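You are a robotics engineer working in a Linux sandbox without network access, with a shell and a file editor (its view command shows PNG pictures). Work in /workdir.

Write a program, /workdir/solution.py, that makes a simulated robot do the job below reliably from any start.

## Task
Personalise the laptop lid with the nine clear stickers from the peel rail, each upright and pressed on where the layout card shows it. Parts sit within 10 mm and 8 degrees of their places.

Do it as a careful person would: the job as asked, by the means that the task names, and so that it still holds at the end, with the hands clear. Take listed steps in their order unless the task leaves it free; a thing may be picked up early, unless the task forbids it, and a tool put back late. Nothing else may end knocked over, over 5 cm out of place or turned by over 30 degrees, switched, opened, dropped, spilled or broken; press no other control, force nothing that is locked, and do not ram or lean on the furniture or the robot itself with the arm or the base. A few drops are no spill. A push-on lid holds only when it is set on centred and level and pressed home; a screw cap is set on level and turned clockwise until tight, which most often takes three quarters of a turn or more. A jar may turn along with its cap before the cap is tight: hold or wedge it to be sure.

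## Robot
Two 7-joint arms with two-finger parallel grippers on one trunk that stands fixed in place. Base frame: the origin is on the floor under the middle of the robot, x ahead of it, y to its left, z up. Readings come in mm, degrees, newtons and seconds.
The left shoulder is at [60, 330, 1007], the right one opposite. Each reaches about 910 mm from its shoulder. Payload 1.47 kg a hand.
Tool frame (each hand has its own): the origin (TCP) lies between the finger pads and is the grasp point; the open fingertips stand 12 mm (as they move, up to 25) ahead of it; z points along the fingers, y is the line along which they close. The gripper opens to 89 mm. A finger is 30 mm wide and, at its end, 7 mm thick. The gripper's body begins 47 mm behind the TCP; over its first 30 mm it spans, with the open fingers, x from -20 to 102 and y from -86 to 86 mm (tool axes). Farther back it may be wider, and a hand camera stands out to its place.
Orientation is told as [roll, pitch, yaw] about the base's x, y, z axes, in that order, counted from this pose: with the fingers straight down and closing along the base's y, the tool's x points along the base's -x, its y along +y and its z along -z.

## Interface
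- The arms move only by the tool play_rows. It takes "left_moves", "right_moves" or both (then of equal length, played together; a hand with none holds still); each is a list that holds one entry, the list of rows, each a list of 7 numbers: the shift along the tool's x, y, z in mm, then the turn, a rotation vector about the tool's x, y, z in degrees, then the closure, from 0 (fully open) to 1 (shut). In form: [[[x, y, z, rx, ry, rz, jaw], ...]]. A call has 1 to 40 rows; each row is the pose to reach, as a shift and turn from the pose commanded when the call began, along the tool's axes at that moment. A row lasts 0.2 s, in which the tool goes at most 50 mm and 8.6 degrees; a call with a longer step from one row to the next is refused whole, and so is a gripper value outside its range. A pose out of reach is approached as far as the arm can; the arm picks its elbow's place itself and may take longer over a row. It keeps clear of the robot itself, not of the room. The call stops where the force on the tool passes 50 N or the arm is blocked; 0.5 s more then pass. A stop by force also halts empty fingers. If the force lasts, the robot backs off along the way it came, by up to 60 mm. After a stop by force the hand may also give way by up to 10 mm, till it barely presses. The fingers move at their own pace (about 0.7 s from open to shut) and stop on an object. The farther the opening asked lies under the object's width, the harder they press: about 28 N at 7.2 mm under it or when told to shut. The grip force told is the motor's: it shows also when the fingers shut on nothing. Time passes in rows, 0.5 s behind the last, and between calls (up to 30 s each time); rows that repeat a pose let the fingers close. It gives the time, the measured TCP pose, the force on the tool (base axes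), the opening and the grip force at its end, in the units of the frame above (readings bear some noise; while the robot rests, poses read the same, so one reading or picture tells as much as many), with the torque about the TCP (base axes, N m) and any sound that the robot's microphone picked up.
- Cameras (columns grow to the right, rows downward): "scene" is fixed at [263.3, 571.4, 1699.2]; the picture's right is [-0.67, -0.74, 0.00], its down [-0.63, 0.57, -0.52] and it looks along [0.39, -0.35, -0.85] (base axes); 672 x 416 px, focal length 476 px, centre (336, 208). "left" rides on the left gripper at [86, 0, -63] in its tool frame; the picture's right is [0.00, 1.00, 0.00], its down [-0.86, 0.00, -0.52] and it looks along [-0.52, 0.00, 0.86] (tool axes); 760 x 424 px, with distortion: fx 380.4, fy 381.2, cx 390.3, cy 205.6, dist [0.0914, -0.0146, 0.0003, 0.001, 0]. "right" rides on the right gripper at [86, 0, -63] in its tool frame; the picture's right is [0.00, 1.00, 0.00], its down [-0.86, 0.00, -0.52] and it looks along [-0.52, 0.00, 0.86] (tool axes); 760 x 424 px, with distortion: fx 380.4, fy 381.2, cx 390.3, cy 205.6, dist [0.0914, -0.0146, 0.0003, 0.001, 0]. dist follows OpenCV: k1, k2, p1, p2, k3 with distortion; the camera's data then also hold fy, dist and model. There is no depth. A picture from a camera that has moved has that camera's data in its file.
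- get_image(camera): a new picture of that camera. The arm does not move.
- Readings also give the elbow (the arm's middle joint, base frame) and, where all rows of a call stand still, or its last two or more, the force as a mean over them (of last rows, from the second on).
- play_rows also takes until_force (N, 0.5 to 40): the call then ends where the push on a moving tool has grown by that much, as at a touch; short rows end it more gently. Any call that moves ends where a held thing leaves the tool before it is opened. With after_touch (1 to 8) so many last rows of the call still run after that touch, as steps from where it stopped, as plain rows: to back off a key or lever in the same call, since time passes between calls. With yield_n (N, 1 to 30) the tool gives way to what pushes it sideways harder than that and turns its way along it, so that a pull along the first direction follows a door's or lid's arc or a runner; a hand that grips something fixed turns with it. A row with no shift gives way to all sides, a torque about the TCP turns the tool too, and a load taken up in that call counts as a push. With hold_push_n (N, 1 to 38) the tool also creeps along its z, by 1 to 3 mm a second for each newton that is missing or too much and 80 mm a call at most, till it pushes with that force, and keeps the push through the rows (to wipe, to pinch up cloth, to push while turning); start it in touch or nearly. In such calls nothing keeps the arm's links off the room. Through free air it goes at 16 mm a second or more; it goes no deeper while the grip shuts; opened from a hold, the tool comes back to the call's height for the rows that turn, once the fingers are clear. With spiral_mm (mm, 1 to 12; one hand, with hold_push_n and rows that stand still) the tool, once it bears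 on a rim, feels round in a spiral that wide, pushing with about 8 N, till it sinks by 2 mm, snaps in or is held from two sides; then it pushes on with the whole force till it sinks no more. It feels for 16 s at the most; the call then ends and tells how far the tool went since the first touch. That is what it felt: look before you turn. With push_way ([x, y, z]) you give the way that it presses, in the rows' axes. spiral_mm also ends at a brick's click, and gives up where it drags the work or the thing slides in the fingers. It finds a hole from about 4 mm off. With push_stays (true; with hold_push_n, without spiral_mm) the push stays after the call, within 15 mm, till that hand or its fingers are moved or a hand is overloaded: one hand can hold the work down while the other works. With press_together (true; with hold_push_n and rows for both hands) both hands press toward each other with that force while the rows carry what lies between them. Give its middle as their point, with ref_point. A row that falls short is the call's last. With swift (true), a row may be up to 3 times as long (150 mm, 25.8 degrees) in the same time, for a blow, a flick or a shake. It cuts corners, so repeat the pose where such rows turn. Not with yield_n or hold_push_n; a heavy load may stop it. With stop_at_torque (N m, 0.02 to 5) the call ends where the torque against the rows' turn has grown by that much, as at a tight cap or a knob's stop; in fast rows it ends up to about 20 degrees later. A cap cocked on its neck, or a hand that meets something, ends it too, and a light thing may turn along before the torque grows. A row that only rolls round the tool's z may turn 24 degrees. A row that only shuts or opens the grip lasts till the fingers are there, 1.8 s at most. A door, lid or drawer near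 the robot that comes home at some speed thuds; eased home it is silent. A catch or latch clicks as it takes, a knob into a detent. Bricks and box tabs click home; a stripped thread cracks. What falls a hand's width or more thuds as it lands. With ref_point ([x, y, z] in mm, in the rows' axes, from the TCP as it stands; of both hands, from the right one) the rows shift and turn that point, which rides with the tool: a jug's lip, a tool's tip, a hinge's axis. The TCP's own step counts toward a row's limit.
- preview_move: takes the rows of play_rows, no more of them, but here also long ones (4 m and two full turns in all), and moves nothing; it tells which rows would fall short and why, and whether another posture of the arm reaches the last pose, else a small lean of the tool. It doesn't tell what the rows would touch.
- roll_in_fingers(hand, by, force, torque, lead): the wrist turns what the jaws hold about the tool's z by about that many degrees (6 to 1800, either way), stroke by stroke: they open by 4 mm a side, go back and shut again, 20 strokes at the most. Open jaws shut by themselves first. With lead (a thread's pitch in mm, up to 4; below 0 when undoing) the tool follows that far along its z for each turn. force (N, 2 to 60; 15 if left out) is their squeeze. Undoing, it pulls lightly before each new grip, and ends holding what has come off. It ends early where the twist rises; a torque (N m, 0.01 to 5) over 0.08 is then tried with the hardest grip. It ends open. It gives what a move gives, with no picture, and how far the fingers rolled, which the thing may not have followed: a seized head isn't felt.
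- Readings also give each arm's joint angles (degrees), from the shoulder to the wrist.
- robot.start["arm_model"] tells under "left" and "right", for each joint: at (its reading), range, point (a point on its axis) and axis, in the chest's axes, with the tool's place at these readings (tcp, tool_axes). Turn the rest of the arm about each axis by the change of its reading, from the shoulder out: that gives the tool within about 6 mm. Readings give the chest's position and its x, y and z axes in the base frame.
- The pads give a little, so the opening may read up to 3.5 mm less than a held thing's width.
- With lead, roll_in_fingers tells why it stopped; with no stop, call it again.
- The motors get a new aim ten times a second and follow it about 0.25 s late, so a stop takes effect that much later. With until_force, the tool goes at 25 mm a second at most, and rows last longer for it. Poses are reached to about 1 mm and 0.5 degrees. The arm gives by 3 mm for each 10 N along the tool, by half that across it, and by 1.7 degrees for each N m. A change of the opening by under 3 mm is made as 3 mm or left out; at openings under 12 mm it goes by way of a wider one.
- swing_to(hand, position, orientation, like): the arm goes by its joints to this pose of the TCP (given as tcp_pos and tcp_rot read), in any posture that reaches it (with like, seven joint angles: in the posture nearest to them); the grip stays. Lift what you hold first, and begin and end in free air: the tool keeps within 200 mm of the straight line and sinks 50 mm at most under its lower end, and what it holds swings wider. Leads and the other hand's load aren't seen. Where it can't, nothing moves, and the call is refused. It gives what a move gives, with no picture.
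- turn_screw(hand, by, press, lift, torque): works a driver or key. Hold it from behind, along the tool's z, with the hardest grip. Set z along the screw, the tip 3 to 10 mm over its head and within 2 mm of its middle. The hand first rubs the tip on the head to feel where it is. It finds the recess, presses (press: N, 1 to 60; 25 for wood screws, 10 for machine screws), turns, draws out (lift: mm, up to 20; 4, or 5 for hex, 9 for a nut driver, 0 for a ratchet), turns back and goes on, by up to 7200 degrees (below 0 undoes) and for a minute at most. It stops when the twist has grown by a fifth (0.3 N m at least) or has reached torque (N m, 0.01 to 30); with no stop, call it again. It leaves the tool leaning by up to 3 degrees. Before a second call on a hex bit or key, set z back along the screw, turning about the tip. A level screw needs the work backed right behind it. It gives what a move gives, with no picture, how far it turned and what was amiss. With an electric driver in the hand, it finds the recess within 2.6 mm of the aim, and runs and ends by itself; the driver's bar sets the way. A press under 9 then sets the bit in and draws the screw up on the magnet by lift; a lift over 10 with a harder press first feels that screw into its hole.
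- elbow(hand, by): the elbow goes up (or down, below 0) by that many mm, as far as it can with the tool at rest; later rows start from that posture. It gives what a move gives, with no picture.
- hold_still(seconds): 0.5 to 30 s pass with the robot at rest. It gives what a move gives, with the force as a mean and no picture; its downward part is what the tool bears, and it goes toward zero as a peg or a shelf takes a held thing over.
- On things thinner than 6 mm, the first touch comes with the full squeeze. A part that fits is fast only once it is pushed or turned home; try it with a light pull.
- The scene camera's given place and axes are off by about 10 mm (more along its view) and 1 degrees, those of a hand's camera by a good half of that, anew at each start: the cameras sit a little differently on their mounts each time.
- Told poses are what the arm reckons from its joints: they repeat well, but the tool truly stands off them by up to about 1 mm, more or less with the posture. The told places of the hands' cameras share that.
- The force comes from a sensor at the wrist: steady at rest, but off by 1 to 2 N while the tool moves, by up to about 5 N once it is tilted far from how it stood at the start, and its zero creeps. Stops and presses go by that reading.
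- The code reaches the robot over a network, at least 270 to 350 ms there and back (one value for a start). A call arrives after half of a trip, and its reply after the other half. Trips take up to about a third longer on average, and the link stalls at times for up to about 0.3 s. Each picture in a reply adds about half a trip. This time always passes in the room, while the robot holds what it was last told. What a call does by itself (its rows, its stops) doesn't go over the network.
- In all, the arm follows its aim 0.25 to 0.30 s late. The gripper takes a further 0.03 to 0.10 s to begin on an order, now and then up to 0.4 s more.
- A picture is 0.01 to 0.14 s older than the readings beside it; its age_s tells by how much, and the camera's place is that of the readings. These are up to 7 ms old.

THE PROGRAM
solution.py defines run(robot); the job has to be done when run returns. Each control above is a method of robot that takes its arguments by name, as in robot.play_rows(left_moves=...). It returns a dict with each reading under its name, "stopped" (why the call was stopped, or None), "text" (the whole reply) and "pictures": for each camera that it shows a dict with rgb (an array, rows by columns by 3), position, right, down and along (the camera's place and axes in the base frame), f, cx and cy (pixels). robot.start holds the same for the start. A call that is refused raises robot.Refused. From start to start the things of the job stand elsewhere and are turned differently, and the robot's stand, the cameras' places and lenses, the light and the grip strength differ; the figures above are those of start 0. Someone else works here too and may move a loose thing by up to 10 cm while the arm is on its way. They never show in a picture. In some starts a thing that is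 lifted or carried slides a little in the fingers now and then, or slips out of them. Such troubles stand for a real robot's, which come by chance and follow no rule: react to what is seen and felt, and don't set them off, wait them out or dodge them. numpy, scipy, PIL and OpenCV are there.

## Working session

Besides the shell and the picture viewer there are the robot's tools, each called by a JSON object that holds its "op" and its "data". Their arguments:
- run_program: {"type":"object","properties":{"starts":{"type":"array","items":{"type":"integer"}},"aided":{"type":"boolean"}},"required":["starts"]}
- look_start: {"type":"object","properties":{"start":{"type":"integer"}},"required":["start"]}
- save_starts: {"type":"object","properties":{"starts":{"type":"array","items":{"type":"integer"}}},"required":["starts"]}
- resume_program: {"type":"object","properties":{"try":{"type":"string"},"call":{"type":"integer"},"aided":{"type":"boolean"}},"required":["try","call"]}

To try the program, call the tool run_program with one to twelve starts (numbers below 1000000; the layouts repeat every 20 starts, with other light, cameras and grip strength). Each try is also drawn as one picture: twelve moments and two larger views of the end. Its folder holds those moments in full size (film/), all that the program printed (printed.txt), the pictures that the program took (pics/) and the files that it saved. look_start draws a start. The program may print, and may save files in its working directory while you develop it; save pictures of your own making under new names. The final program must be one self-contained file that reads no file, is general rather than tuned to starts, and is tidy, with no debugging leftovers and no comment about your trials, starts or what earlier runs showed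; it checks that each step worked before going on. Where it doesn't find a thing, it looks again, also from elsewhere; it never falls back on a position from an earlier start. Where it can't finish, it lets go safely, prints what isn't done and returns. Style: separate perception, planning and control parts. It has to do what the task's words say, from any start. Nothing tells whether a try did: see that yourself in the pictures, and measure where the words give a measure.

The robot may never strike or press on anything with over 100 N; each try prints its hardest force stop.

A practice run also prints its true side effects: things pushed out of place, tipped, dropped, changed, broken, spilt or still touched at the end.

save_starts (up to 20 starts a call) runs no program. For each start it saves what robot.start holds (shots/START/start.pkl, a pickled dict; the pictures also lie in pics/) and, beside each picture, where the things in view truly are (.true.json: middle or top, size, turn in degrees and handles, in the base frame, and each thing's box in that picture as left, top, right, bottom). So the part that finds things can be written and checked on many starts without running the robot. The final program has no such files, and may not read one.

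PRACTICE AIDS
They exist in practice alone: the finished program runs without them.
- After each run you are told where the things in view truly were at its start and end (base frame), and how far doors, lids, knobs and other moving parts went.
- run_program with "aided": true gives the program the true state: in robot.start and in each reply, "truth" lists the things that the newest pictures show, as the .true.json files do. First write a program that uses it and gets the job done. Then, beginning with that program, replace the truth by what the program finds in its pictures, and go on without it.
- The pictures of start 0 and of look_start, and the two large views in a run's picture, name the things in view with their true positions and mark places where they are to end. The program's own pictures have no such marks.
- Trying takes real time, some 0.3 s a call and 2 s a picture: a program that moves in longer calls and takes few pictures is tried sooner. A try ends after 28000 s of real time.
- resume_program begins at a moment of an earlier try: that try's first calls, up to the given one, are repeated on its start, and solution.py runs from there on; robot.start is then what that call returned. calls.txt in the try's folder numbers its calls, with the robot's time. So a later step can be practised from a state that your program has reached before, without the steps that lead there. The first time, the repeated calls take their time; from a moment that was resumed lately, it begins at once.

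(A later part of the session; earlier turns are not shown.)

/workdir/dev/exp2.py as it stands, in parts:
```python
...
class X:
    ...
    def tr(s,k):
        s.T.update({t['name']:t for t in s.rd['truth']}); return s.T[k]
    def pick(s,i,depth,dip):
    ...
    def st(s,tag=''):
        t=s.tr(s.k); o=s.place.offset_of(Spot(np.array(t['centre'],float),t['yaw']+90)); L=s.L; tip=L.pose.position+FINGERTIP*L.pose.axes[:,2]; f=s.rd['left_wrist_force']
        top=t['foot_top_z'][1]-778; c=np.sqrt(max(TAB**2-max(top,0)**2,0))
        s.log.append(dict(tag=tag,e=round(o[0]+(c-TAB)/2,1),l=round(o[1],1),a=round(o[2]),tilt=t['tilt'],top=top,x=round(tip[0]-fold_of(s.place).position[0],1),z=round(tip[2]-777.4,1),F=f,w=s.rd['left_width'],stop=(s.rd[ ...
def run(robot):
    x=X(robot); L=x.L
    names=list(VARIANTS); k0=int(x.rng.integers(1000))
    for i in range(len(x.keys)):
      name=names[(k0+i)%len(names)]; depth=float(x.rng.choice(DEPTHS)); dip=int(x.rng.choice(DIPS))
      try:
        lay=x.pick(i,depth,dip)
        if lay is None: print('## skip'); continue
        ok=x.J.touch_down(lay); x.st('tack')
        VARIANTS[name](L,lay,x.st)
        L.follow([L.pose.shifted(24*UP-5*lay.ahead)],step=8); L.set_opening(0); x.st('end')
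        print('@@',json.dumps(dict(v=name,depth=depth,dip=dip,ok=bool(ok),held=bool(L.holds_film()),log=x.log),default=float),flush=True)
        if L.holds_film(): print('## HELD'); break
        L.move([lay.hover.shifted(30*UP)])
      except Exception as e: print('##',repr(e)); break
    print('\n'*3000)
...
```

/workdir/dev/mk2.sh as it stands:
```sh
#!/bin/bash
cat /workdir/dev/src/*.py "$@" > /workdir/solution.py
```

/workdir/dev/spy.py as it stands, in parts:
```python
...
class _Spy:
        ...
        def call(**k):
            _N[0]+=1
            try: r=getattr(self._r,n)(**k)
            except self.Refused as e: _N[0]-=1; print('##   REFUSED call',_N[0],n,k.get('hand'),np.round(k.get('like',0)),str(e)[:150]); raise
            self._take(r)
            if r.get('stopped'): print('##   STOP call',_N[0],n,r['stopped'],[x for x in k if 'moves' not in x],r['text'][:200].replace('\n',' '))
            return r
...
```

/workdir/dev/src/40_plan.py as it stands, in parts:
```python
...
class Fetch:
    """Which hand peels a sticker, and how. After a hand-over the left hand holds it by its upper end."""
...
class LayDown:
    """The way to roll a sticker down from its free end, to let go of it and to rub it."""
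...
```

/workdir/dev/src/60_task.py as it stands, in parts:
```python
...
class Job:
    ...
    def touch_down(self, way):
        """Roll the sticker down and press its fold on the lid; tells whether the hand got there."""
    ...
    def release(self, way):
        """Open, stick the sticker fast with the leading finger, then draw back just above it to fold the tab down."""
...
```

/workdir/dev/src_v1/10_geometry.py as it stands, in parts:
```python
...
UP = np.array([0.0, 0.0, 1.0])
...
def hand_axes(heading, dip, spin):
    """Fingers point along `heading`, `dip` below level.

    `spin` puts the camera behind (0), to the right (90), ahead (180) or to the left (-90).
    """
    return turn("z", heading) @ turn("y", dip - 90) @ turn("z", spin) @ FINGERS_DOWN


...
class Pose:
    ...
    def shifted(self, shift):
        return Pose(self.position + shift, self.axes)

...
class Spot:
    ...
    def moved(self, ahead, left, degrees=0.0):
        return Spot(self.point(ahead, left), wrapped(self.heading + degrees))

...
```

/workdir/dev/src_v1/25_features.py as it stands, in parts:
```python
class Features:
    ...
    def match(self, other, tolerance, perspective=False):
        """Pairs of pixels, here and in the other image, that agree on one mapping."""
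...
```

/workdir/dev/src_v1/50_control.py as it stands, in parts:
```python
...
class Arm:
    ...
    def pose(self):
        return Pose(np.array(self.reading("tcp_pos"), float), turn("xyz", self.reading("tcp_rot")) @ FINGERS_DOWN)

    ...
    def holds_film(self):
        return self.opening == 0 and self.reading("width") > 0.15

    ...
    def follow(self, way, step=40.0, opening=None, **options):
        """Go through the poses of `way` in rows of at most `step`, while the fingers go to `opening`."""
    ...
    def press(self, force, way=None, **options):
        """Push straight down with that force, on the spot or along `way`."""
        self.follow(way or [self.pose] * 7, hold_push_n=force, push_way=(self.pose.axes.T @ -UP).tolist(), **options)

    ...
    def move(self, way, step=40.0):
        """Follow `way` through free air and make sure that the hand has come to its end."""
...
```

```bash
cd /workdir/dev; for n in 049 050 054; do echo "#### $n"; grep -h '^VARIANTS' ../runs/${n}_*/solution.py | head -1; python3 ag.py $n | cut -c1-230; done
```

```text
#### 049
#### 050
VARIANTS={str(a):mkv(*a) for a in ((12,-2,16,0,8),(4,0,16,15,8),(4,4,16,15,4),(0,6,16,15,8),(4,0,24,15,8),(7,-2,16,15,4))}
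== (0, 6, 16, 15, 8) n 5 move mean [-1.4  0.   0. ] sd [0.5 0.  0. ] max [2. 0. 0.] stops50 0
== (4, 0, 24, 15, 8) n 6 move mean [-1.8  0.   0. ] sd [0.4 0.  0. ] max [2. 0. 0.] stops50 0
== (12, -2, 16, 0, 8) n 4 move mean [-2.  0.  0.] sd [0. 0. 0.] max [2. 0. 0.] stops50 0
== (4, 0, 16, 15, 8) n 6 move mean [-1.5  0.   0. ] sd [0.5 0.  0. ] max [2. 0. 0.] stops50 0
== (4, 4, 16, 15, 4) n 8 move mean [-1.4 -0.1  0. ] sd [0.5 0.3 0. ] max [2. 1. 0.] stops50 0
== (7, -2, 16, 15, 4) n 7 move mean [-1.7  0.   0. ] sd [0.5 0.  0. ] max [2. 0. 0.] stops50 0
#### 054
VARIANTS={str(a):mkw(*a) for a in ((4,0,16,0,7,28),(4,0,16,12,13,30),(4,0,24,0,7,30),(8,-2,16,0,10,28))}
== (4, 0, 24, 0, 7, 30) n 12 move mean [-0.8 -0.1  0. ] sd [1.1 0.3 0. ] max [2. 1. 0.] stops50 0
== (8, -2, 16, 0, 10, 28) n 11 move mean [-0.7  0.1  0. ] sd [1.9 0.3 0. ] max [5. 1. 0.] stops50 0
 12,105 t e1 T17 1,6.2 F-5,12|o e0 T17 2,4.3 F2,8|b e6 T0 -30,9.1 F0,-0|e e6 T0 -35,33.1 l3 a0 
== (4, 0, 16, 0, 7, 28) n 11 move mean [-0.5  0.   0. ] sd [2.8 0.  0. ] max [7. 0. 0.] stops50 0
 16,105 t e1 T17 -0,3.0 F-6,11|o e0 T17 0,2.0 F0,4|b e8 T0 -28,6.3 F-0,-0|e e8 T0 -33,30.7 l-1 a0 
== (4, 0, 16, 12, 13, 30) n 11 move mean [-1.5  0.1  0. ] sd [0.7 0.3 0. ] max [2. 1. 0.] stops50 0
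```

```bash
cd /workdir/runs; python3 - <<'E'
import glob,re,numpy as np
for pat in ('056','048','055'):
  for f in sorted(glob.glob(f'{pat}_*/printed.txt')):
    out=[];cur={}
    for l in open(f):
        m=re.match(r'## (lay|release|rub_down) call.*\[(?:letter )?(\w+): off \[(.*?)\] tilt (\d+) z \[(.*?), (.*?)\]',l)
        if m:
            v=[float(x) for x in m[3].split()]; cur[m[1]]=(v,float(m[6]))
            if m[1]=='rub_down' and 'lay' in cur and 'release' in cur:
                s=np.sign(cur['lay'][0][0]); a=s*cur['lay'][0][0]-8.7
                out.append(f"{m[2][:3]}{'^' if s<0 else ''} {a:.0f},{s*cur['release'][0][0]:.0f}{'T' if cur['release'][1]>780 else ''},{s*v[0]:.0f}"); cur={}
    if out: print(f[:12],' | '.join(out))
E
```

```text
056_start312 sun^ -3,-3,-3 | fir -0,-0,-0 | mou -1,0,0 | n 0,4,10 | o -1,-1,-1 | r 0,1,1 | e -1,0,0 | i -1,-1,-1 | d -2,-1,-1
056_start317 sun^ -1,-2,-2 | fir -0,1,1 | mou -2,-2,-2 | r -1,-1,-1 | n 0,1,1 | i^ -2,-2,-2 | o 0,4,4 | d 0,0,0 | e -1,0,0
056_start321 sun^ -1,-1,-2 | fir^ -2,-2,-2 | mou^ -1,2,2 | n -2,-2,-2 | o 0,0,0 | r -1,0,0 | e 0,0,0 | i^ -3,-3,-3 | d -1,0,0
056_start322 sun^ -3,-4,-4 | mou^ -1,-1T,-2 | fir -0,-0,-0 | n 1,1,1 | o 1,1,1 | e 0,0,0 | d 0,0,0 | r -1,-1,-1 | i^ -2,-2,-2
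056_start323 sun^ -2,-3,-3 | fir^ -1,-1,-1 | mou -2,-1,-1 | r 0,0,0 | n -1,0,0 | i -1,1,1 | o -1,0,0 | d 0,0,0 | e -1,5,5
056_start326 sun^ -3,-3,-3 | fir^ -2,-3,-3 | mou^ 0,-0,-0 | n 0,1,1 | o^ -3,-2,-2 | r -1,-1,-1 | e 1,1,1 | i^ 0,-0,-0 | d -1,0,0
056_start329 r -2,-2,-2
048_start310 sun^ -1,-1,-1 | fir^ -0,-1,-1 | mou -3,-2,-2 | n -1,-1,-1 | o -1,0,0 | r -1,-1,-1 | e -1,-1,-1 | i^ -1,-1,-1 | d -2,-1,-1
048_start311 sun^ -2,-3,-3 | fir -0,-0,-0 | mou -2,-1,-1 | r 0,1,1 | n -1,0,0 | i^ -3,-2,-2 | o 0,1,1 | d -1,0,0 | e 0,0,0
048_start313 sun^ -1,-13,-13 | fir^ 1,4,4 | mou -2,-2,-2 | r -1,-1,-1 | n -1,-1,-1 | i^ -2,-1,-1 | o -2,-1,-1 | d -2,-1,-1 | e -1,2,2
048_start314 sun^ -1,-1,-1 | fir^ -2,-2,-2 | mou^ 0,-0,-0 | n -1,0,0 | o^ -1,-1,-1 | r -1,0,0 | e 0,0,0 | i^ -2,-2,-2 | d -1,0,0
048_start316 sun^ -1,-2,-2 | mou^ 0,-0,-0 | fir^ -0,0,0 | n -1,3,3 | o -2,-1,-1 | e -1,-1,-1 | d 0,0,0 | r 0,1,1 | i^ -4,-3,-3
048_start318 sun^ -3,-4,-4 | fir^ -2,-2,-2 | mou^ -2,-2,-2 | n -1,-1,-1 | o 0,1,1 | r 1,1,1 | e 0,0,0 | i^ -4,-3,-3 | d 1,1,1
048_start329 r -2,-2,-2 | i^ -1,-2,-2 | d 0,-75,-79 | e -1,-1,-1 | n -1,-2,-2 | o -2,-1,-1 | fir -1,-0,-0 | mou -2,-1,-1 | sun -1,-0,-0
055_start307 sun^ 0,1,1 | fir^ -0,0,0 | mou -3,4,4 | r -2,-1,-1 | n -2,3T,3 | i^ -2,-1,-1 | o -1,4,4 | d -1,3,3 | e -1,-1,-1
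055_start310 sun^ -0,3,3 | fir^ 1,0,0 | mou -3,2,2 | n -2,-2,-2 | o -2,4T,4 | r -3,4,4 | e -2,-1,-1 | i^ -1,-0,-0 | d -2,5,6
055_start313 sun^ -1,1,0 | fir^ -1,5,5 | mou -2,3,3 | r -1,-1,-1 | n 0,8,8 | i^ -2,-1,-1 | o -1,-1,-1 | d 0,5,5 | e -1,1,1
055_start315 sun^ -1,0,0 | fir^ -2,-1,-1 | mou -1,3,3 | r 0,1,1 | n 0,5,5 | i 1,6,6 | o -1,0,0 | d 0,4,4 | e -1,0,0
055_start317 sun^ -0,1,1 | fir -0,2,2 | mou -3,5,5 | r -1,4,4 | n -1,-1,-1 | i^ -2,-1,-6 | o 0,0,0 | d -1,-1,-1 | e -1,5,5
055_start319 sun^ -1,-1,-1 | fir^ -1,-1,-1 | mou -4,1,1 | r -1,5,5 | n -1,6,7 | i 0,10,10 | o -1,1,1 | d -1,-1,-1 | e -2,-2,-1
055_start329 r -0,6,6 | i^ -0,5,5 | d 0,-6,-6 | e -1,4,4 | n 0,7,7 | o -0,-6,-6 | fir -2,-2,-2 | mou -2,6,6 | sun 1,9,9
```

```bash
cd /workdir/dev; python3 - <<'E'
s=open('exp2.py').read()
s=s.replace("ok=x.J.touch_down(lay); x.st('tack')","ok=roll(L,lay)")
s+='''
def roll(L,way):
    at=lambda on,up: way.down.shifted(on*way.ahead+up*UP)
    L.move(2*way.roll[:1]); L.follow([way.roll[1],at(12,20),at(6,16)],step=8,until_force=12)
    L.follow([at(4,11),at(0,2)],step=3,until_force=12)
    return not L.readings['stopped']
def mks(tack,unload,F0,shift,opening=16,pin=15):
    def v(L,way,st):
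        L.press(tack); st('tack')
        if F0:
            if unload: L.press(F0,[L.pose]*6)
            L.press(F0,[L.pose.shifted(shift*way.ahead)]*5,opening=opening)
        else:
            p=L.pose; L.follow([p.shifted(unload*UP)]*2); st('unload')
            L.follow([L.pose.shifted(shift*way.ahead)]*2,opening=opening)
        st('open')
        if not F0: L.press(5)
        L.press(pin); st('pin')
        p=L.pose.shifted(pin*UP)
        L.follow([p,p,p.shifted(-30*way.ahead)],step=3); st('back')
    return v
'''
open('exp2.py','w').write(s)
E
cat > v.py <<'E'
DEPTHS=(12,13.5,15); DIPS=(95,)
VARIANTS={str(a):mks(*a) for a in ((4,0,4,0),(4,3.2,0,0),(4,3.2,0,7))}
E
./mk2.sh exp2.py v.py
```

```text
(no output)
```

{"op": "run_program", "data": {"starts": [1160,1165,1180], "aided": true}}

```text
start 1160: the program ran to its end; ended at 375 s after 168 calls; force stops 0; side effects: none; picture: runs/060_start1160/film.png
truly, at the start (base frame, mm): laptop middle [645.0, 335.0, 753.0], turned 90.0 degrees; clear letter n sticker middle [603.0, 90.0, 810.0], turned -93.0 degrees; clear sun sticker middle [600.0, 41.0, 810.0], turned -93.0 degrees; clear letter d sticker middle [597.0, -9.0, 810.0], turned -93.0 degrees; clear letter r sticker middle [594.0, -59.0, 810.0], turned -93.0 degrees; clear fir sticker middle [591.0, -109.0, 810.0], turned -93.0 degrees; clear letter e sticker middle [588.0, -159.0, 810.0], turned -93.0 degrees; clear letter o sticker middle [585.0, -209.0, 810.0], turned -93.0 degrees; clear mountain sticker middle [582.0, -259.0, 810.0], turned -93.0 degrees; clear letter i sticker middle [579.0, -309.0, 810.0], turned -93.0 degrees; sticker peel rail middle [628.0, -111.0, 775.0], turned -93.0 degrees; laptop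 lid middle [646.0, 335.0, 772.0], turned to -0.0 degrees (shut 0.0, open 100.0); motorbike sticker middle [666.0, 357.0, 778.0], turned -81.0 degrees
truly, at the end (base frame, mm): laptop middle [645.0, 335.0, 753.0], turned 90.0 degrees; clear letter n sticker middle [619.0, 211.0, 778.0], turned -91.0 degrees; clear sun sticker middle [632.0, 255.0, 778.0], turned -90.0 degrees; clear letter d sticker middle [632.0, 418.0, 778.0], turned -90.0 degrees; clear letter r sticker middle [640.0, 462.0, 778.0], turned -90.0 degrees; clear fir sticker middle [567.0, 211.0, 778.0], turned -91.0 degrees; clear letter e sticker middle [571.0, 253.0, 780.0], turned -90.0 degrees; clear letter o sticker middle [576.0, 417.0, 778.0], turned -91.0 degrees; clear mountain sticker middle [573.0, 461.0, 778.0], turned -90.0 degrees; clear letter i sticker middle [570.0, 334.0, 778.0], turned -90.0 degrees; laptop lid middle [646.0, 335.0, 772.0], turned to -0.0 degrees (shut 0.0, open 100.0); motorbike sticker middle [665.0, 357.0, 778.0], turned -81.0 degrees; backing paper scrap middle [861.0, 257.0, 740.0], its own corners [[813.0, 249.0, 740.0], [833.0, 227.0, 740.0], [866.0, 221.0, 740.0], [877.0, 299.0, 740.0]], 100% lying open; layout card middle [905.0, 442.0, 829.0], turned -89.0 degrees; printer tray extension middle [894.0, 194.0, 766.0], slid to 0.0 (shut 0.0, open 82.0); printer paper flap middle [890.0, 176.0, 763.0], turned to 90.0 degrees (shut 0.0, open 90.0)
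truly, parts that move: laptop lid turns from 0 (shut) to 100 (open) degrees: -0 at the start, -0 to -0 on the way, -0 at the end; printer paper flap turns from 0 (shut) to 90 (open) degrees: 90 at the start, 90 to 90 on the way, 90 at the end; printer tray extension slides from 0 (shut) to 82 (open) mm: 0 at the start, 0 to 0 on the way, 0 at the end

start 1165: the program ran to its end; ended at 372 s after 169 calls; force stops 0; side effects: none; picture: runs/060_start1165/film.png
truly, at the start (base frame, mm): laptop middle [645.0, 335.0, 753.0], turned 90.0 degrees; clear letter n sticker middle [616.0, 93.0, 810.0], turned -105.0 degrees; clear sun sticker middle [603.0, 45.0, 810.0], turned -105.0 degrees; clear letter d sticker middle [590.0, -4.0, 810.0], turned -105.0 degrees; clear letter r sticker middle [578.0, -52.0, 810.0], turned -105.0 degrees; clear fir sticker middle [565.0, -100.0, 810.0], turned -105.0 degrees; clear letter e sticker middle [552.0, -149.0, 810.0], turned -105.0 degrees; clear letter o sticker middle [539.0, -197.0, 810.0], turned -105.0 degrees; clear mountain sticker middle [526.0, -245.0, 810.0], turned -105.0 degrees; clear letter i sticker middle [513.0, -293.0, 810.0], turned -105.0 degrees; sticker peel rail middle [601.0, -110.0, 775.0], turned -105.0 degrees; laptop lid middle [646.0, 335.0, 772.0], turned to -0.0 degrees (shut 0.0, open 100.0); motorbike sticker middle [666.0, 357.0, 778.0], turned -81.0 degrees; backing of the hello sticker middle [772.0, -160.0, 740.0], turned -77.0 degrees; clear hello sticker middle [774.0, -169.0, 740.0], turned -77.0 degrees; backing of the explore sticker middle [762.0, -322.0, 740.0], turned -97.0 degrees
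truly, at the end (base frame, mm): laptop middle [645.0, 335.0, 753.0], turned 90.0 degrees; clear letter n sticker middle [629.0, 210.0, 778.0], turned -90.0 degrees; clear sun sticker middle [634.0, 255.0, 778.0], turned -91.0 degrees; clear letter d sticker middle [629.0, 417.0, 778.0], turned -90.0 degrees; clear letter r sticker middle [637.0, 463.0, 778.0], turned -90.0 degrees; clear fir sticker middle [566.0, 210.0, 778.0], turned -90.0 degrees; clear letter e sticker middle [579.0, 257.0, 778.0], turned -89.0 degrees; clear letter o sticker middle [563.0, 418.0, 778.0], turned -91.0 degrees; clear mountain sticker middle [574.0, 462.0, 778.0], turned -90.0 degrees; clear letter i sticker middle [567.0, 335.0, 779.0], turned -90.0 degrees; laptop lid middle [646.0, 335.0, 772.0], turned to -0.0 degrees (shut 0.0, open 100.0); motorbike sticker middle [666.0, 357.0, 778.0], turned -81.0 degrees; backing paper scrap middle [861.0, 257.0, 740.0], its own corners [[813.0, 249.0, 740.0], [833.0, 227.0, 740.0], [866.0, 221.0, 740.0], [877.0, 299.0, 740.0]], 100% lying open; layout card middle [891.0, 440.0, 829.0], turned -92.0 degrees; printer tray extension middle [894.0, 194.0, 766.0], slid to 0.0 (shut 0.0, open 82.0); printer paper flap middle [890.0, 176.0, 763.0], turned to 90.0 degrees (shut 0.0, open 90.0)
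truly, parts that move: laptop lid turns from 0 (shut) to 100 (open) degrees: -0 at the start, -0 to -0 on the way, -0 at the end; printer paper flap turns from 0 (shut) to 90 (open) degrees: 90 at the start, 90 to 90 on the way, 90 at the end; printer tray extension slides from 0 (shut) to 82 (open) mm: 0 at the start, 0 to 0 on the way, 0 at the end; printer pickup roller turns from 0 (shut) to 360 (open) degrees: 0 at the start, 0 to 0 on the way, 0 at the end

start 1180: the program ran to its end; ended at 379 s after 171 calls; force stops 0; side effects: none; picture: runs/060_start1180/film.png
truly, at the start (base frame, mm): laptop middle [645.0, 335.0, 753.0], turned 90.0 degrees; clear letter n sticker middle [603.0, 90.0, 810.0], turned -93.0 degrees; clear sun sticker middle [600.0, 41.0, 810.0], turned -93.0 degrees; clear letter d sticker middle [597.0, -9.0, 810.0], turned -93.0 degrees; clear letter r sticker middle [594.0, -59.0, 810.0], turned -93.0 degrees; clear fir sticker middle [591.0, -109.0, 810.0], turned -93.0 degrees; clear letter e sticker middle [588.0, -159.0, 810.0], turned -93.0 degrees; clear letter o sticker middle [585.0, -209.0, 810.0], turned -93.0 degrees; clear mountain sticker middle [582.0, -259.0, 810.0], turned -93.0 degrees; clear letter i sticker middle [579.0, -309.0, 810.0], turned -93.0 degrees; sticker peel rail middle [628.0, -111.0, 775.0], turned -93.0 degrees; laptop lid middle [646.0, 335.0, 772.0], turned to -0.0 degrees (shut 0.0, open 100.0); motorbike sticker middle [666.0, 357.0, 778.0], turned -81.0 degrees
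truly, at the end (base frame, mm): laptop middle [645.0, 335.0, 753.0], turned 90.0 degrees; clear letter n sticker middle [629.0, 212.0, 778.0], turned -90.0 degrees; clear sun sticker middle [633.0, 254.0, 778.0], turned -91.0 degrees; clear letter d sticker middle [629.0, 417.0, 778.0], turned -90.0 degrees; clear letter r sticker middle [635.0, 464.0, 778.0], turned -90.0 degrees; clear fir sticker middle [568.0, 211.0, 778.0], turned -90.0 degrees; clear letter e sticker middle [566.0, 255.0, 778.0], turned -90.0 degrees; clear letter o sticker middle [573.0, 416.0, 778.0], turned -90.0 degrees; clear mountain sticker middle [573.0, 463.0, 778.0], turned -90.0 degrees; clear letter i sticker middle [566.0, 336.0, 779.0], turned -90.0 degrees; laptop lid middle [646.0, 335.0, 772.0], turned to -0.0 degrees (shut 0.0, open 100.0); motorbike sticker middle [666.0, 357.0, 778.0], turned -81.0 degrees; backing paper scrap middle [861.0, 257.0, 740.0], its own corners [[813.0, 249.0, 740.0], [833.0, 227.0, 740.0], [866.0, 221.0, 740.0], [877.0, 299.0, 740.0]], 100% lying open; layout card middle [905.0, 442.0, 829.0], turned -89.0 degrees; printer tray extension middle [894.0, 194.0, 766.0], slid to 0.0 (shut 0.0, open 82.0); printer paper flap middle [890.0, 176.0, 763.0], turned to 90.0 degrees (shut 0.0, open 90.0)
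truly, parts that move: laptop lid turns from 0 (shut) to 100 (open) degrees: -0 at the start, -0 to -0 on the way, -0 at the end; printer paper flap turns from 0 (shut) to 90 (open) degrees: 90 at the start, 90 to 90 on the way, 90 at the end; printer tray extension slides from 0 (shut) to 82 (open) mm: 0 at the start, 0 to 0 on the way, 0 at the end
```

```bash
cd /workdir/dev; python3 ag.py 060 -v | cut -c1-200
```

```text
== (4, 3.2, 0, 7) n 9 move mean [2.7 0.3 0. ] sd [6.8 0.5 0.5] max [11.  1.  1.] stops50 0
 12,95 t e1 T17 0,7.1 F-2,5|u e-2 T18 -1,8.2 F-0,-0|o e0 T26 6,8.6 F-0,-0|p e7 T15 11,1.3 F-2,15|b e3 T17 7,2.8 F-0,1!L|e e12 T0 2,26.4 l2 a1 
 12,95 t e1 T17 -0,6.1 F-1,4|u e-1 T18 -0,6.9 F0,0|o e-2 T18 7,7.7 F0,0|p e6 T6 10,2.6 F-2,15|b e0 T17 6,7.9 F-0,0!L|e e-1 T0 1,31.3 l2 a0 
 14,95 t e1 T17 -0,4.8 F-1,4|u e-1 T18 -0,5.7 F-0,-0|o e-2 T18 7,5.8 F-0,-0|p e2 T31 12,0.9 F0,16|b e-10 T0 -23,5.2 F0,-0|e e-10 T0 -28,28.6 l1 a-1 
 14,95 t e0 T17 -1,5.4 F-2,4|u e-2 T18 -1,6.3 F-0,0|o e4 T18 6,6.7 F-0,0|p e11 T15 9,1.8 F-3,12|b e10 T0 -24,8.0 F-0,-0|e e10 T0 -28,32.1 l0 a0 
 14,95 t e1 T17 -0,5.3 F-2,4|u e-1 T19 -0,7.5 F-0,0|o e4 T19 6,6.3 F-0,0|p e9 T16 9,1.6 F-2,13|b e9 T0 -24,8.0 F-0,-0|e e9 T0 -29,31.4 l1 a-1 
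 14,95 t e1 T17 -0,4.1 F-2,3|u e-1 T18 -0,5.1 F0,0|o e-1 T18 7,5.3 F-1,-0|p e8 T6 10,2.0 F-3,14|b e-1 T18 7,6.2 F0,-0!L|e e-1 T1 2,30.2 l0 a0 
 14,95 t e0 T17 -1,4.5 F-2,4|u e-2 T19 -1,6.7 F-0,0|o e-2 T19 6,6.1 F0,1|p e6 T17 11,2.1 F1,15|b e5 T0 -24,6.3 F0,0|e e5 T0 -29,30.0 l2 a0 
 15,95 t e1 T17 0,4.4 F-1,4|u e-1 T19 -0,5.9 F-1,-0|o e-1 T19 7,5.9 F-1,-0|p e4 T15 8,2.1 F-5,14|b e-1 T19 6,6.6 F-1,-1!L|e e-0 T3 2,30.5 l0 a0 
 15,95 t e0 T17 -1,3.6 F-0,4|u e-2 T19 -1,5.7 F0,0|o e2 T20 6,5.9 F1,0|p e7 T17 12,1.9 F3,14|b e6 T0 -24,7.3 F1,0|e e6 T0 -29,31.0 l-1 a0 
== (4, 0, 4, 0) n 9 move mean [ 1.4  0.1 -0.2] sd [3.5 0.6 0.4] max [6. 1. 1.] stops50 0
 12,95 t e1 T17 -0,7.0 F-2,4|o e-0 T16 -0,4.4 F-2,3|p e0 T17 5,1.3 F2,12|b e0 T0 -30,7.2 F0,-0|e e0 T0 -36,30.4 l0 a0 
 12,95 t e1 T17 0,5.3 F-2,4|o e6 T10 0,3.1 F-2,4|p e7 T14 4,1.2 F2,10|b e7 T0 -30,9.5 F-0,-0|e e7 T0 -35,33.0 l1 a0 
 12,95 t e1 T17 0,6.8 F2,4|o e3 T13 -1,4.1 F-2,5|p e3 T14 1,3.4 F-4,13|b e3 T0 -30,10.4 F0,0|e e3 T0 -35,34.6 l-1 a-1 
 12,95 t e1 T17 -0,5.8 F-1,5|o e1 T15 -1,3.8 F-1,4|p e1 T17 4,1.6 F-1,16|b e1 T0 -30,7.4 F0,0|e e1 T0 -35,31.6 l1 a0 
 12,95 t e0 T17 -0,5.9 F-1,4|o e6 T9 -1,4.0 F-2,4|p e6 T9 -0,3.3 F-7,15|b e6 T0 -1,10.3 F0,0!L|e e6 T0 -6,34.3 l1 a0 
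 14,95 t e1 T17 -0,5.2 F-2,4|o e-0 T16 0,2.6 F-1,4|p e1 T17 5,0.6 F-1,16|b e0 T0 -30,5.7 F0,0|e e0 T0 -36,29.8 l1 a-1 
 14,95 t e1 T17 -0,5.4 F-1,3|o e-4 T17 -1,3.0 F-1,3|p e-0 T15 4,1.0 F0,13|b e-3 T16 -2,5.9 F-0,-0!L|e e-4 T1 -7,29.7 l1 a-1 
 15,95 t e1 T17 -0,4.0 F-1,4|o e2 T14 -0,2.7 F-2,4|p e2 T16 2,2.0 F-2,13|b e2 T0 -30,8.2 F-0,0|e e2 T0 -36,32.8 l0 a0 
 15,95 t e1 T17 -0,3.6 F-1,4|o e6 T11 -0,2.9 F-2,4|p e5 T16 5,0.8 F1,16|b e6 T0 -30,6.2 F-0,0|e e6 T0 -36,29.3 l-1 a0 
== (4, 3.2, 0, 0) n 9 move mean [ 0.9 -0.3  0. ] sd [2.7 0.5 0.5] max [6. 1. 1.] stops50 0
 12,95 t e1 T17 -0,6.3 F-2,5|u e-2 T18 -1,6.8 F-0,0|o e-3 T18 -1,6.9 F-0,0|p e3 T15 1,2.0 F-3,13|b e4 T4 -31,9.3 F-0,-0|e e4 T4 -36,33.6 l-1 a0 
 12,95 t e1 T17 -0,6.3 F-1,4|u e-1 T19 -0,8.0 F1,-0|o e-2 T19 -1,8.0 F-0,0|p e4 T16 4,1.3 F-0,14|b e4 T0 -30,7.4 F-0,-0|e e4 T0 -35,31.1 l0 a-1 
 12,95 t e0 T17 -0,7.5 F3,3|u e-2 T19 -0,9.4 F4,0|o e-5 T19 -1,9.3 F0,0|p e-1 T17 4,1.8 F-0,16|b e-1 T0 -31,7.6 F1,0|e e-1 T0 -36,32.1 l0 a0 
 12,95 t e1 T17 -0,6.4 F-1,5|u e-1 T19 -0,7.9 F1,0|o e-3 T17 -0,8.0 F0,-0|p e-1 T19 6,1.6 F1,16|b e-1 T2 -30,6.6 F1,-0|e e-1 T2 -35,30.3 l1 a0 
 14,95 t e1 T17 -0,4.8 F-0,3|u e-1 T18 -0,5.8 F-0,-0|o e-9 T19 -0,6.0 F-0,-0|p e3 T16 3,2.0 F-1,13|b e2 T0 -30,8.9 F0,-0|e e2 T0 -36,32.4 l1 a0 
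 14,95 t e1 T17 -0,5.7 F-0,3|u e-1 T19 -0,7.6 F-0,0|o e-2 T19 -0,7.6 F-0,-0|p e4 T15 2,2.1 F-4,14|b e3 T0 -31,8.8 F-0,-0|e e3 T0 -36,32.9 l-1 a0 
 14,95 t e2 T17 0,3.6 F-1,3|u e-2 T18 -1,4.6 F-0,0|o e-1 T16 -0,4.9 F-0,0|p e0 T17 5,0.7 F0,14|b e-1 T0 -31,6.5 F0,0|e e-1 T0 -36,30.2 l0 a0 
 14,95 t e1 T17 -0,5.5 F-2,5|u e1 T17 -0,5.7 F1,0|o e6 T10 -0,6.3 F-0,-0|p e8 T5 -1,2.6 F-8,14|b e7 T0 -0,8.5 F-0,-0!L|e e7 T0 -6,32.4 l0 a0 
 15,95 t e-1 T18 0,3.5 F-2,4|u e-2 T19 -1,4.7 F-0,0|o e-1 T16 -0,4.9 F0,0|p e0 T17 5,2.1 F0,15|b e-1 T0 -30,6.6 F0,0|e e-1 T0 -35,30.6 l0 a0 
```

```bash
cd /workdir/dev; cat > exp4.py <<'E'

def cpress(L,F,n=7,c=0.4,**k):
    r=(L.pose.position-L.kinematics.shoulder)*[1,1,0]; w=-UP-c*r/np.linalg.norm(r); w/=np.linalg.norm(w)
    L.follow([L.pose]*n,hold_push_n=F,push_way=(L.pose.axes.T@w).tolist(),**k)
def run(robot):
    x=X(robot); L=x.L; rng=x.rng; n=0
    for i in range(3):
      depth=(12,13.5,15)[i]
      try:
        lay=x.pick(i*3+1,depth,95)
        if lay is None: print('## skip'); continue
        base=x.place; spin=90 if np.allclose(lay.down.axes,hand_axes(0,95,90)) else -90
        for tack in TACKS:
            place=base.moved(rng.uniform(-8,8),rng.uniform(-8,8),rng.uniform(-1,1))
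            way=LayDown(place,Fetch('left',30,spin),95,place)
            roll(L,way); cpress(L,tack,9); f=x.rd['left_wrist_force']; p=L.pose; s=f'd{depth} tack {tack} off {np.round(p.position-way.down.position,1).tolist()} F {f} |'
            cpress(L,1,9); s+=f" {x.rd['left_wrist_force']} z{L.pose.position[2]-p.position[2]:.1f} |"
            for k in range(7):
                L.follow([L.pose.shifted(-2*way.ahead)]); f=x.rd['left_wrist_force']; t=x.tr(x.k)
                s+=f" {f[0]:.0f}({L.pose.position[0]-p.position[0]:.0f})"
                if f[0]>9: break
            print('@@',s,round(float(np.linalg.norm(np.array(x.tr('laptop')['centre'])-x.lap))),flush=True)
            L.follow([L.pose.shifted(12*UP+8*way.ahead),way.roll[0]],step=5)
            if x.rd['stopped']: print('##',x.rd['stopped'])
            if not L.holds_film(): print('## lost'); break
        else:
            x.J.touch_down(lay); x.J.release(lay)
        L.move([lay.hover.shifted(30*UP)])
      except Exception as e: print('##',repr(e)); break
    print('\n'*3000)
TACKS=(4,8,4,8,12,12,16,16,22,22)
E
./mk2.sh exp2.py exp4.py
```

```text
(no output)
```

{"op": "run_program", "data": {"starts": [1200,1205], "aided": true}}

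```text
start 1200: the program ran to its end; ended at 794 s after 439 calls; force stops 0; side effects: none; picture: runs/061_start1200/film.png
truly, at the start (base frame, mm): laptop middle [645.0, 335.0, 753.0], turned 90.0 degrees; clear letter n sticker middle [603.0, 91.0, 810.0], turned -93.0 degrees; clear sun sticker middle [600.0, 41.0, 810.0], turned -93.0 degrees; clear letter d sticker middle [597.0, -9.0, 810.0], turned -93.0 degrees; clear letter r sticker middle [594.0, -59.0, 810.0], turned -93.0 degrees; clear fir sticker middle [591.0, -109.0, 810.0], turned -93.0 degrees; clear letter e sticker middle [588.0, -159.0, 810.0], turned -93.0 degrees; clear letter o sticker middle [585.0, -209.0, 810.0], turned -93.0 degrees; clear mountain sticker middle [582.0, -259.0, 810.0], turned -93.0 degrees; clear letter i sticker middle [579.0, -309.0, 810.0], turned -93.0 degrees; sticker peel rail middle [628.0, -111.0, 775.0], turned -93.0 degrees; laptop lid middle [646.0, 335.0, 772.0], turned to -0.0 degrees (shut 0.0, open 100.0); backing of the hello sticker middle [772.0, -160.0, 740.0], turned -77.0 degrees; clear hello sticker middle [774.0, -169.0, 740.0], turned -77.0 degrees; motorbike sticker middle [666.0, 358.0, 778.0], turned -81.0 degrees
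truly, at the end (base frame, mm): laptop middle [642.0, 335.0, 753.0], turned 90.0 degrees; clear letter n sticker middle [603.0, 91.0, 810.0], turned -93.0 degrees; clear sun sticker middle [628.0, 255.0, 778.0], turned -90.0 degrees; clear letter d sticker middle [597.0, -9.0, 810.0], turned -93.0 degrees; clear letter r sticker middle [594.0, -59.0, 810.0], turned -93.0 degrees; clear fir sticker middle [566.0, 209.0, 778.0], turned -89.0 degrees; clear letter e sticker middle [588.0, -159.0, 810.0], turned -93.0 degrees; clear mountain sticker middle [568.0, 461.0, 778.0], turned -90.0 degrees; motorbike sticker middle [662.0, 358.0, 778.0], turned -81.0 degrees; laptop lid middle [643.0, 335.0, 772.0], turned to -0.0 degrees (shut 0.0, open 100.0); layout card middle [905.0, 442.0, 829.0], turned -89.0 degrees; backing paper scrap middle [861.0, 257.0, 740.0], its own corners [[813.0, 250.0, 740.0], [833.0, 227.0, 740.0], [866.0, 221.0, 740.0], [877.0, 299.0, 740.0]], 100% lying open; printer tray extension middle [894.0, 194.0, 766.0], slid to 0.0 (shut 0.0, open 82.0); printer paper flap middle [890.0, 176.0, 763.0], turned to 90.0 degrees (shut 0.0, open 90.0)
truly, parts that move: laptop lid turns from 0 (shut) to 100 (open) degrees: -0 at the start, -0 to -0 on the way, -0 at the end; printer paper flap turns from 0 (shut) to 90 (open) degrees: 90 at the start, 90 to 90 on the way, 90 at the end; printer tray extension slides from 0 (shut) to 82 (open) mm: 0 at the start, 0 to 0 on the way, 0 at the end

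start 1205: the program ran to its end; ended at 868 s after 439 calls; force stops 1, the hardest at 50 N; side effects: none; picture: runs/061_start1205/film.png
truly, at the start (base frame, mm): laptop middle [645.0, 335.0, 753.0], turned 90.0 degrees; clear letter n sticker middle [616.0, 93.0, 810.0], turned -105.0 degrees; clear sun sticker middle [603.0, 45.0, 810.0], turned -105.0 degrees; clear letter d sticker middle [590.0, -4.0, 810.0], turned -105.0 degrees; clear letter r sticker middle [578.0, -52.0, 810.0], turned -105.0 degrees; clear fir sticker middle [565.0, -100.0, 810.0], turned -105.0 degrees; clear letter e sticker middle [552.0, -149.0, 810.0], turned -105.0 degrees; clear letter o sticker middle [539.0, -197.0, 810.0], turned -105.0 degrees; clear mountain sticker middle [526.0, -245.0, 810.0], turned -105.0 degrees; clear letter i sticker middle [513.0, -293.0, 810.0], turned -105.0 degrees; laptop lid middle [646.0, 335.0, 772.0], turned to -0.0 degrees (shut 0.0, open 100.0); sticker peel rail middle [601.0, -110.0, 775.0], turned -105.0 degrees; motorbike sticker middle [666.0, 357.0, 778.0], turned -81.0 degrees
truly, at the end (base frame, mm): laptop middle [643.0, 335.0, 753.0], turned 90.0 degrees; clear letter n sticker middle [616.0, 93.0, 810.0], turned -105.0 degrees; clear sun sticker middle [630.0, 254.0, 778.0], turned -90.0 degrees; clear letter d sticker middle [590.0, -4.0, 810.0], turned -105.0 degrees; clear letter r sticker middle [577.0, -52.0, 810.0], turned -105.0 degrees; clear fir sticker middle [568.0, 211.0, 778.0], turned -89.0 degrees; clear letter e sticker middle [551.0, -149.0, 810.0], turned -105.0 degrees; clear mountain sticker middle [567.0, 463.0, 778.0], turned -90.0 degrees; motorbike sticker middle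 [663.0, 357.0, 778.0], turned -81.0 degrees; laptop lid middle [644.0, 335.0, 772.0], turned to -0.0 degrees (shut 0.0, open 100.0); layout card middle [891.0, 440.0, 829.0], turned -92.0 degrees; backing paper scrap middle [861.0, 257.0, 740.0], its own corners [[813.0, 249.0, 740.0], [833.0, 227.0, 740.0], [866.0, 221.0, 740.0], [877.0, 299.0, 740.0]], 100% lying open; printer tray extension middle [894.0, 194.0, 766.0], slid to 0.0 (shut 0.0, open 82.0); printer paper flap middle [890.0, 176.0, 763.0], turned to 90.0 degrees (shut 0.0, open 90.0)
truly, parts that move: laptop lid turns from 0 (shut) to 100 (open) degrees: -0 at the start, -0 to -0 on the way, -0 at the end; printer paper flap turns from 0 (shut) to 90 (open) degrees: 90 at the start, 90 to 90 on the way, 90 at the end; printer tray extension slides from 0 (shut) to 82 (open) mm: 0 at the start, 0 to 0 on the way, 0 at the end
```

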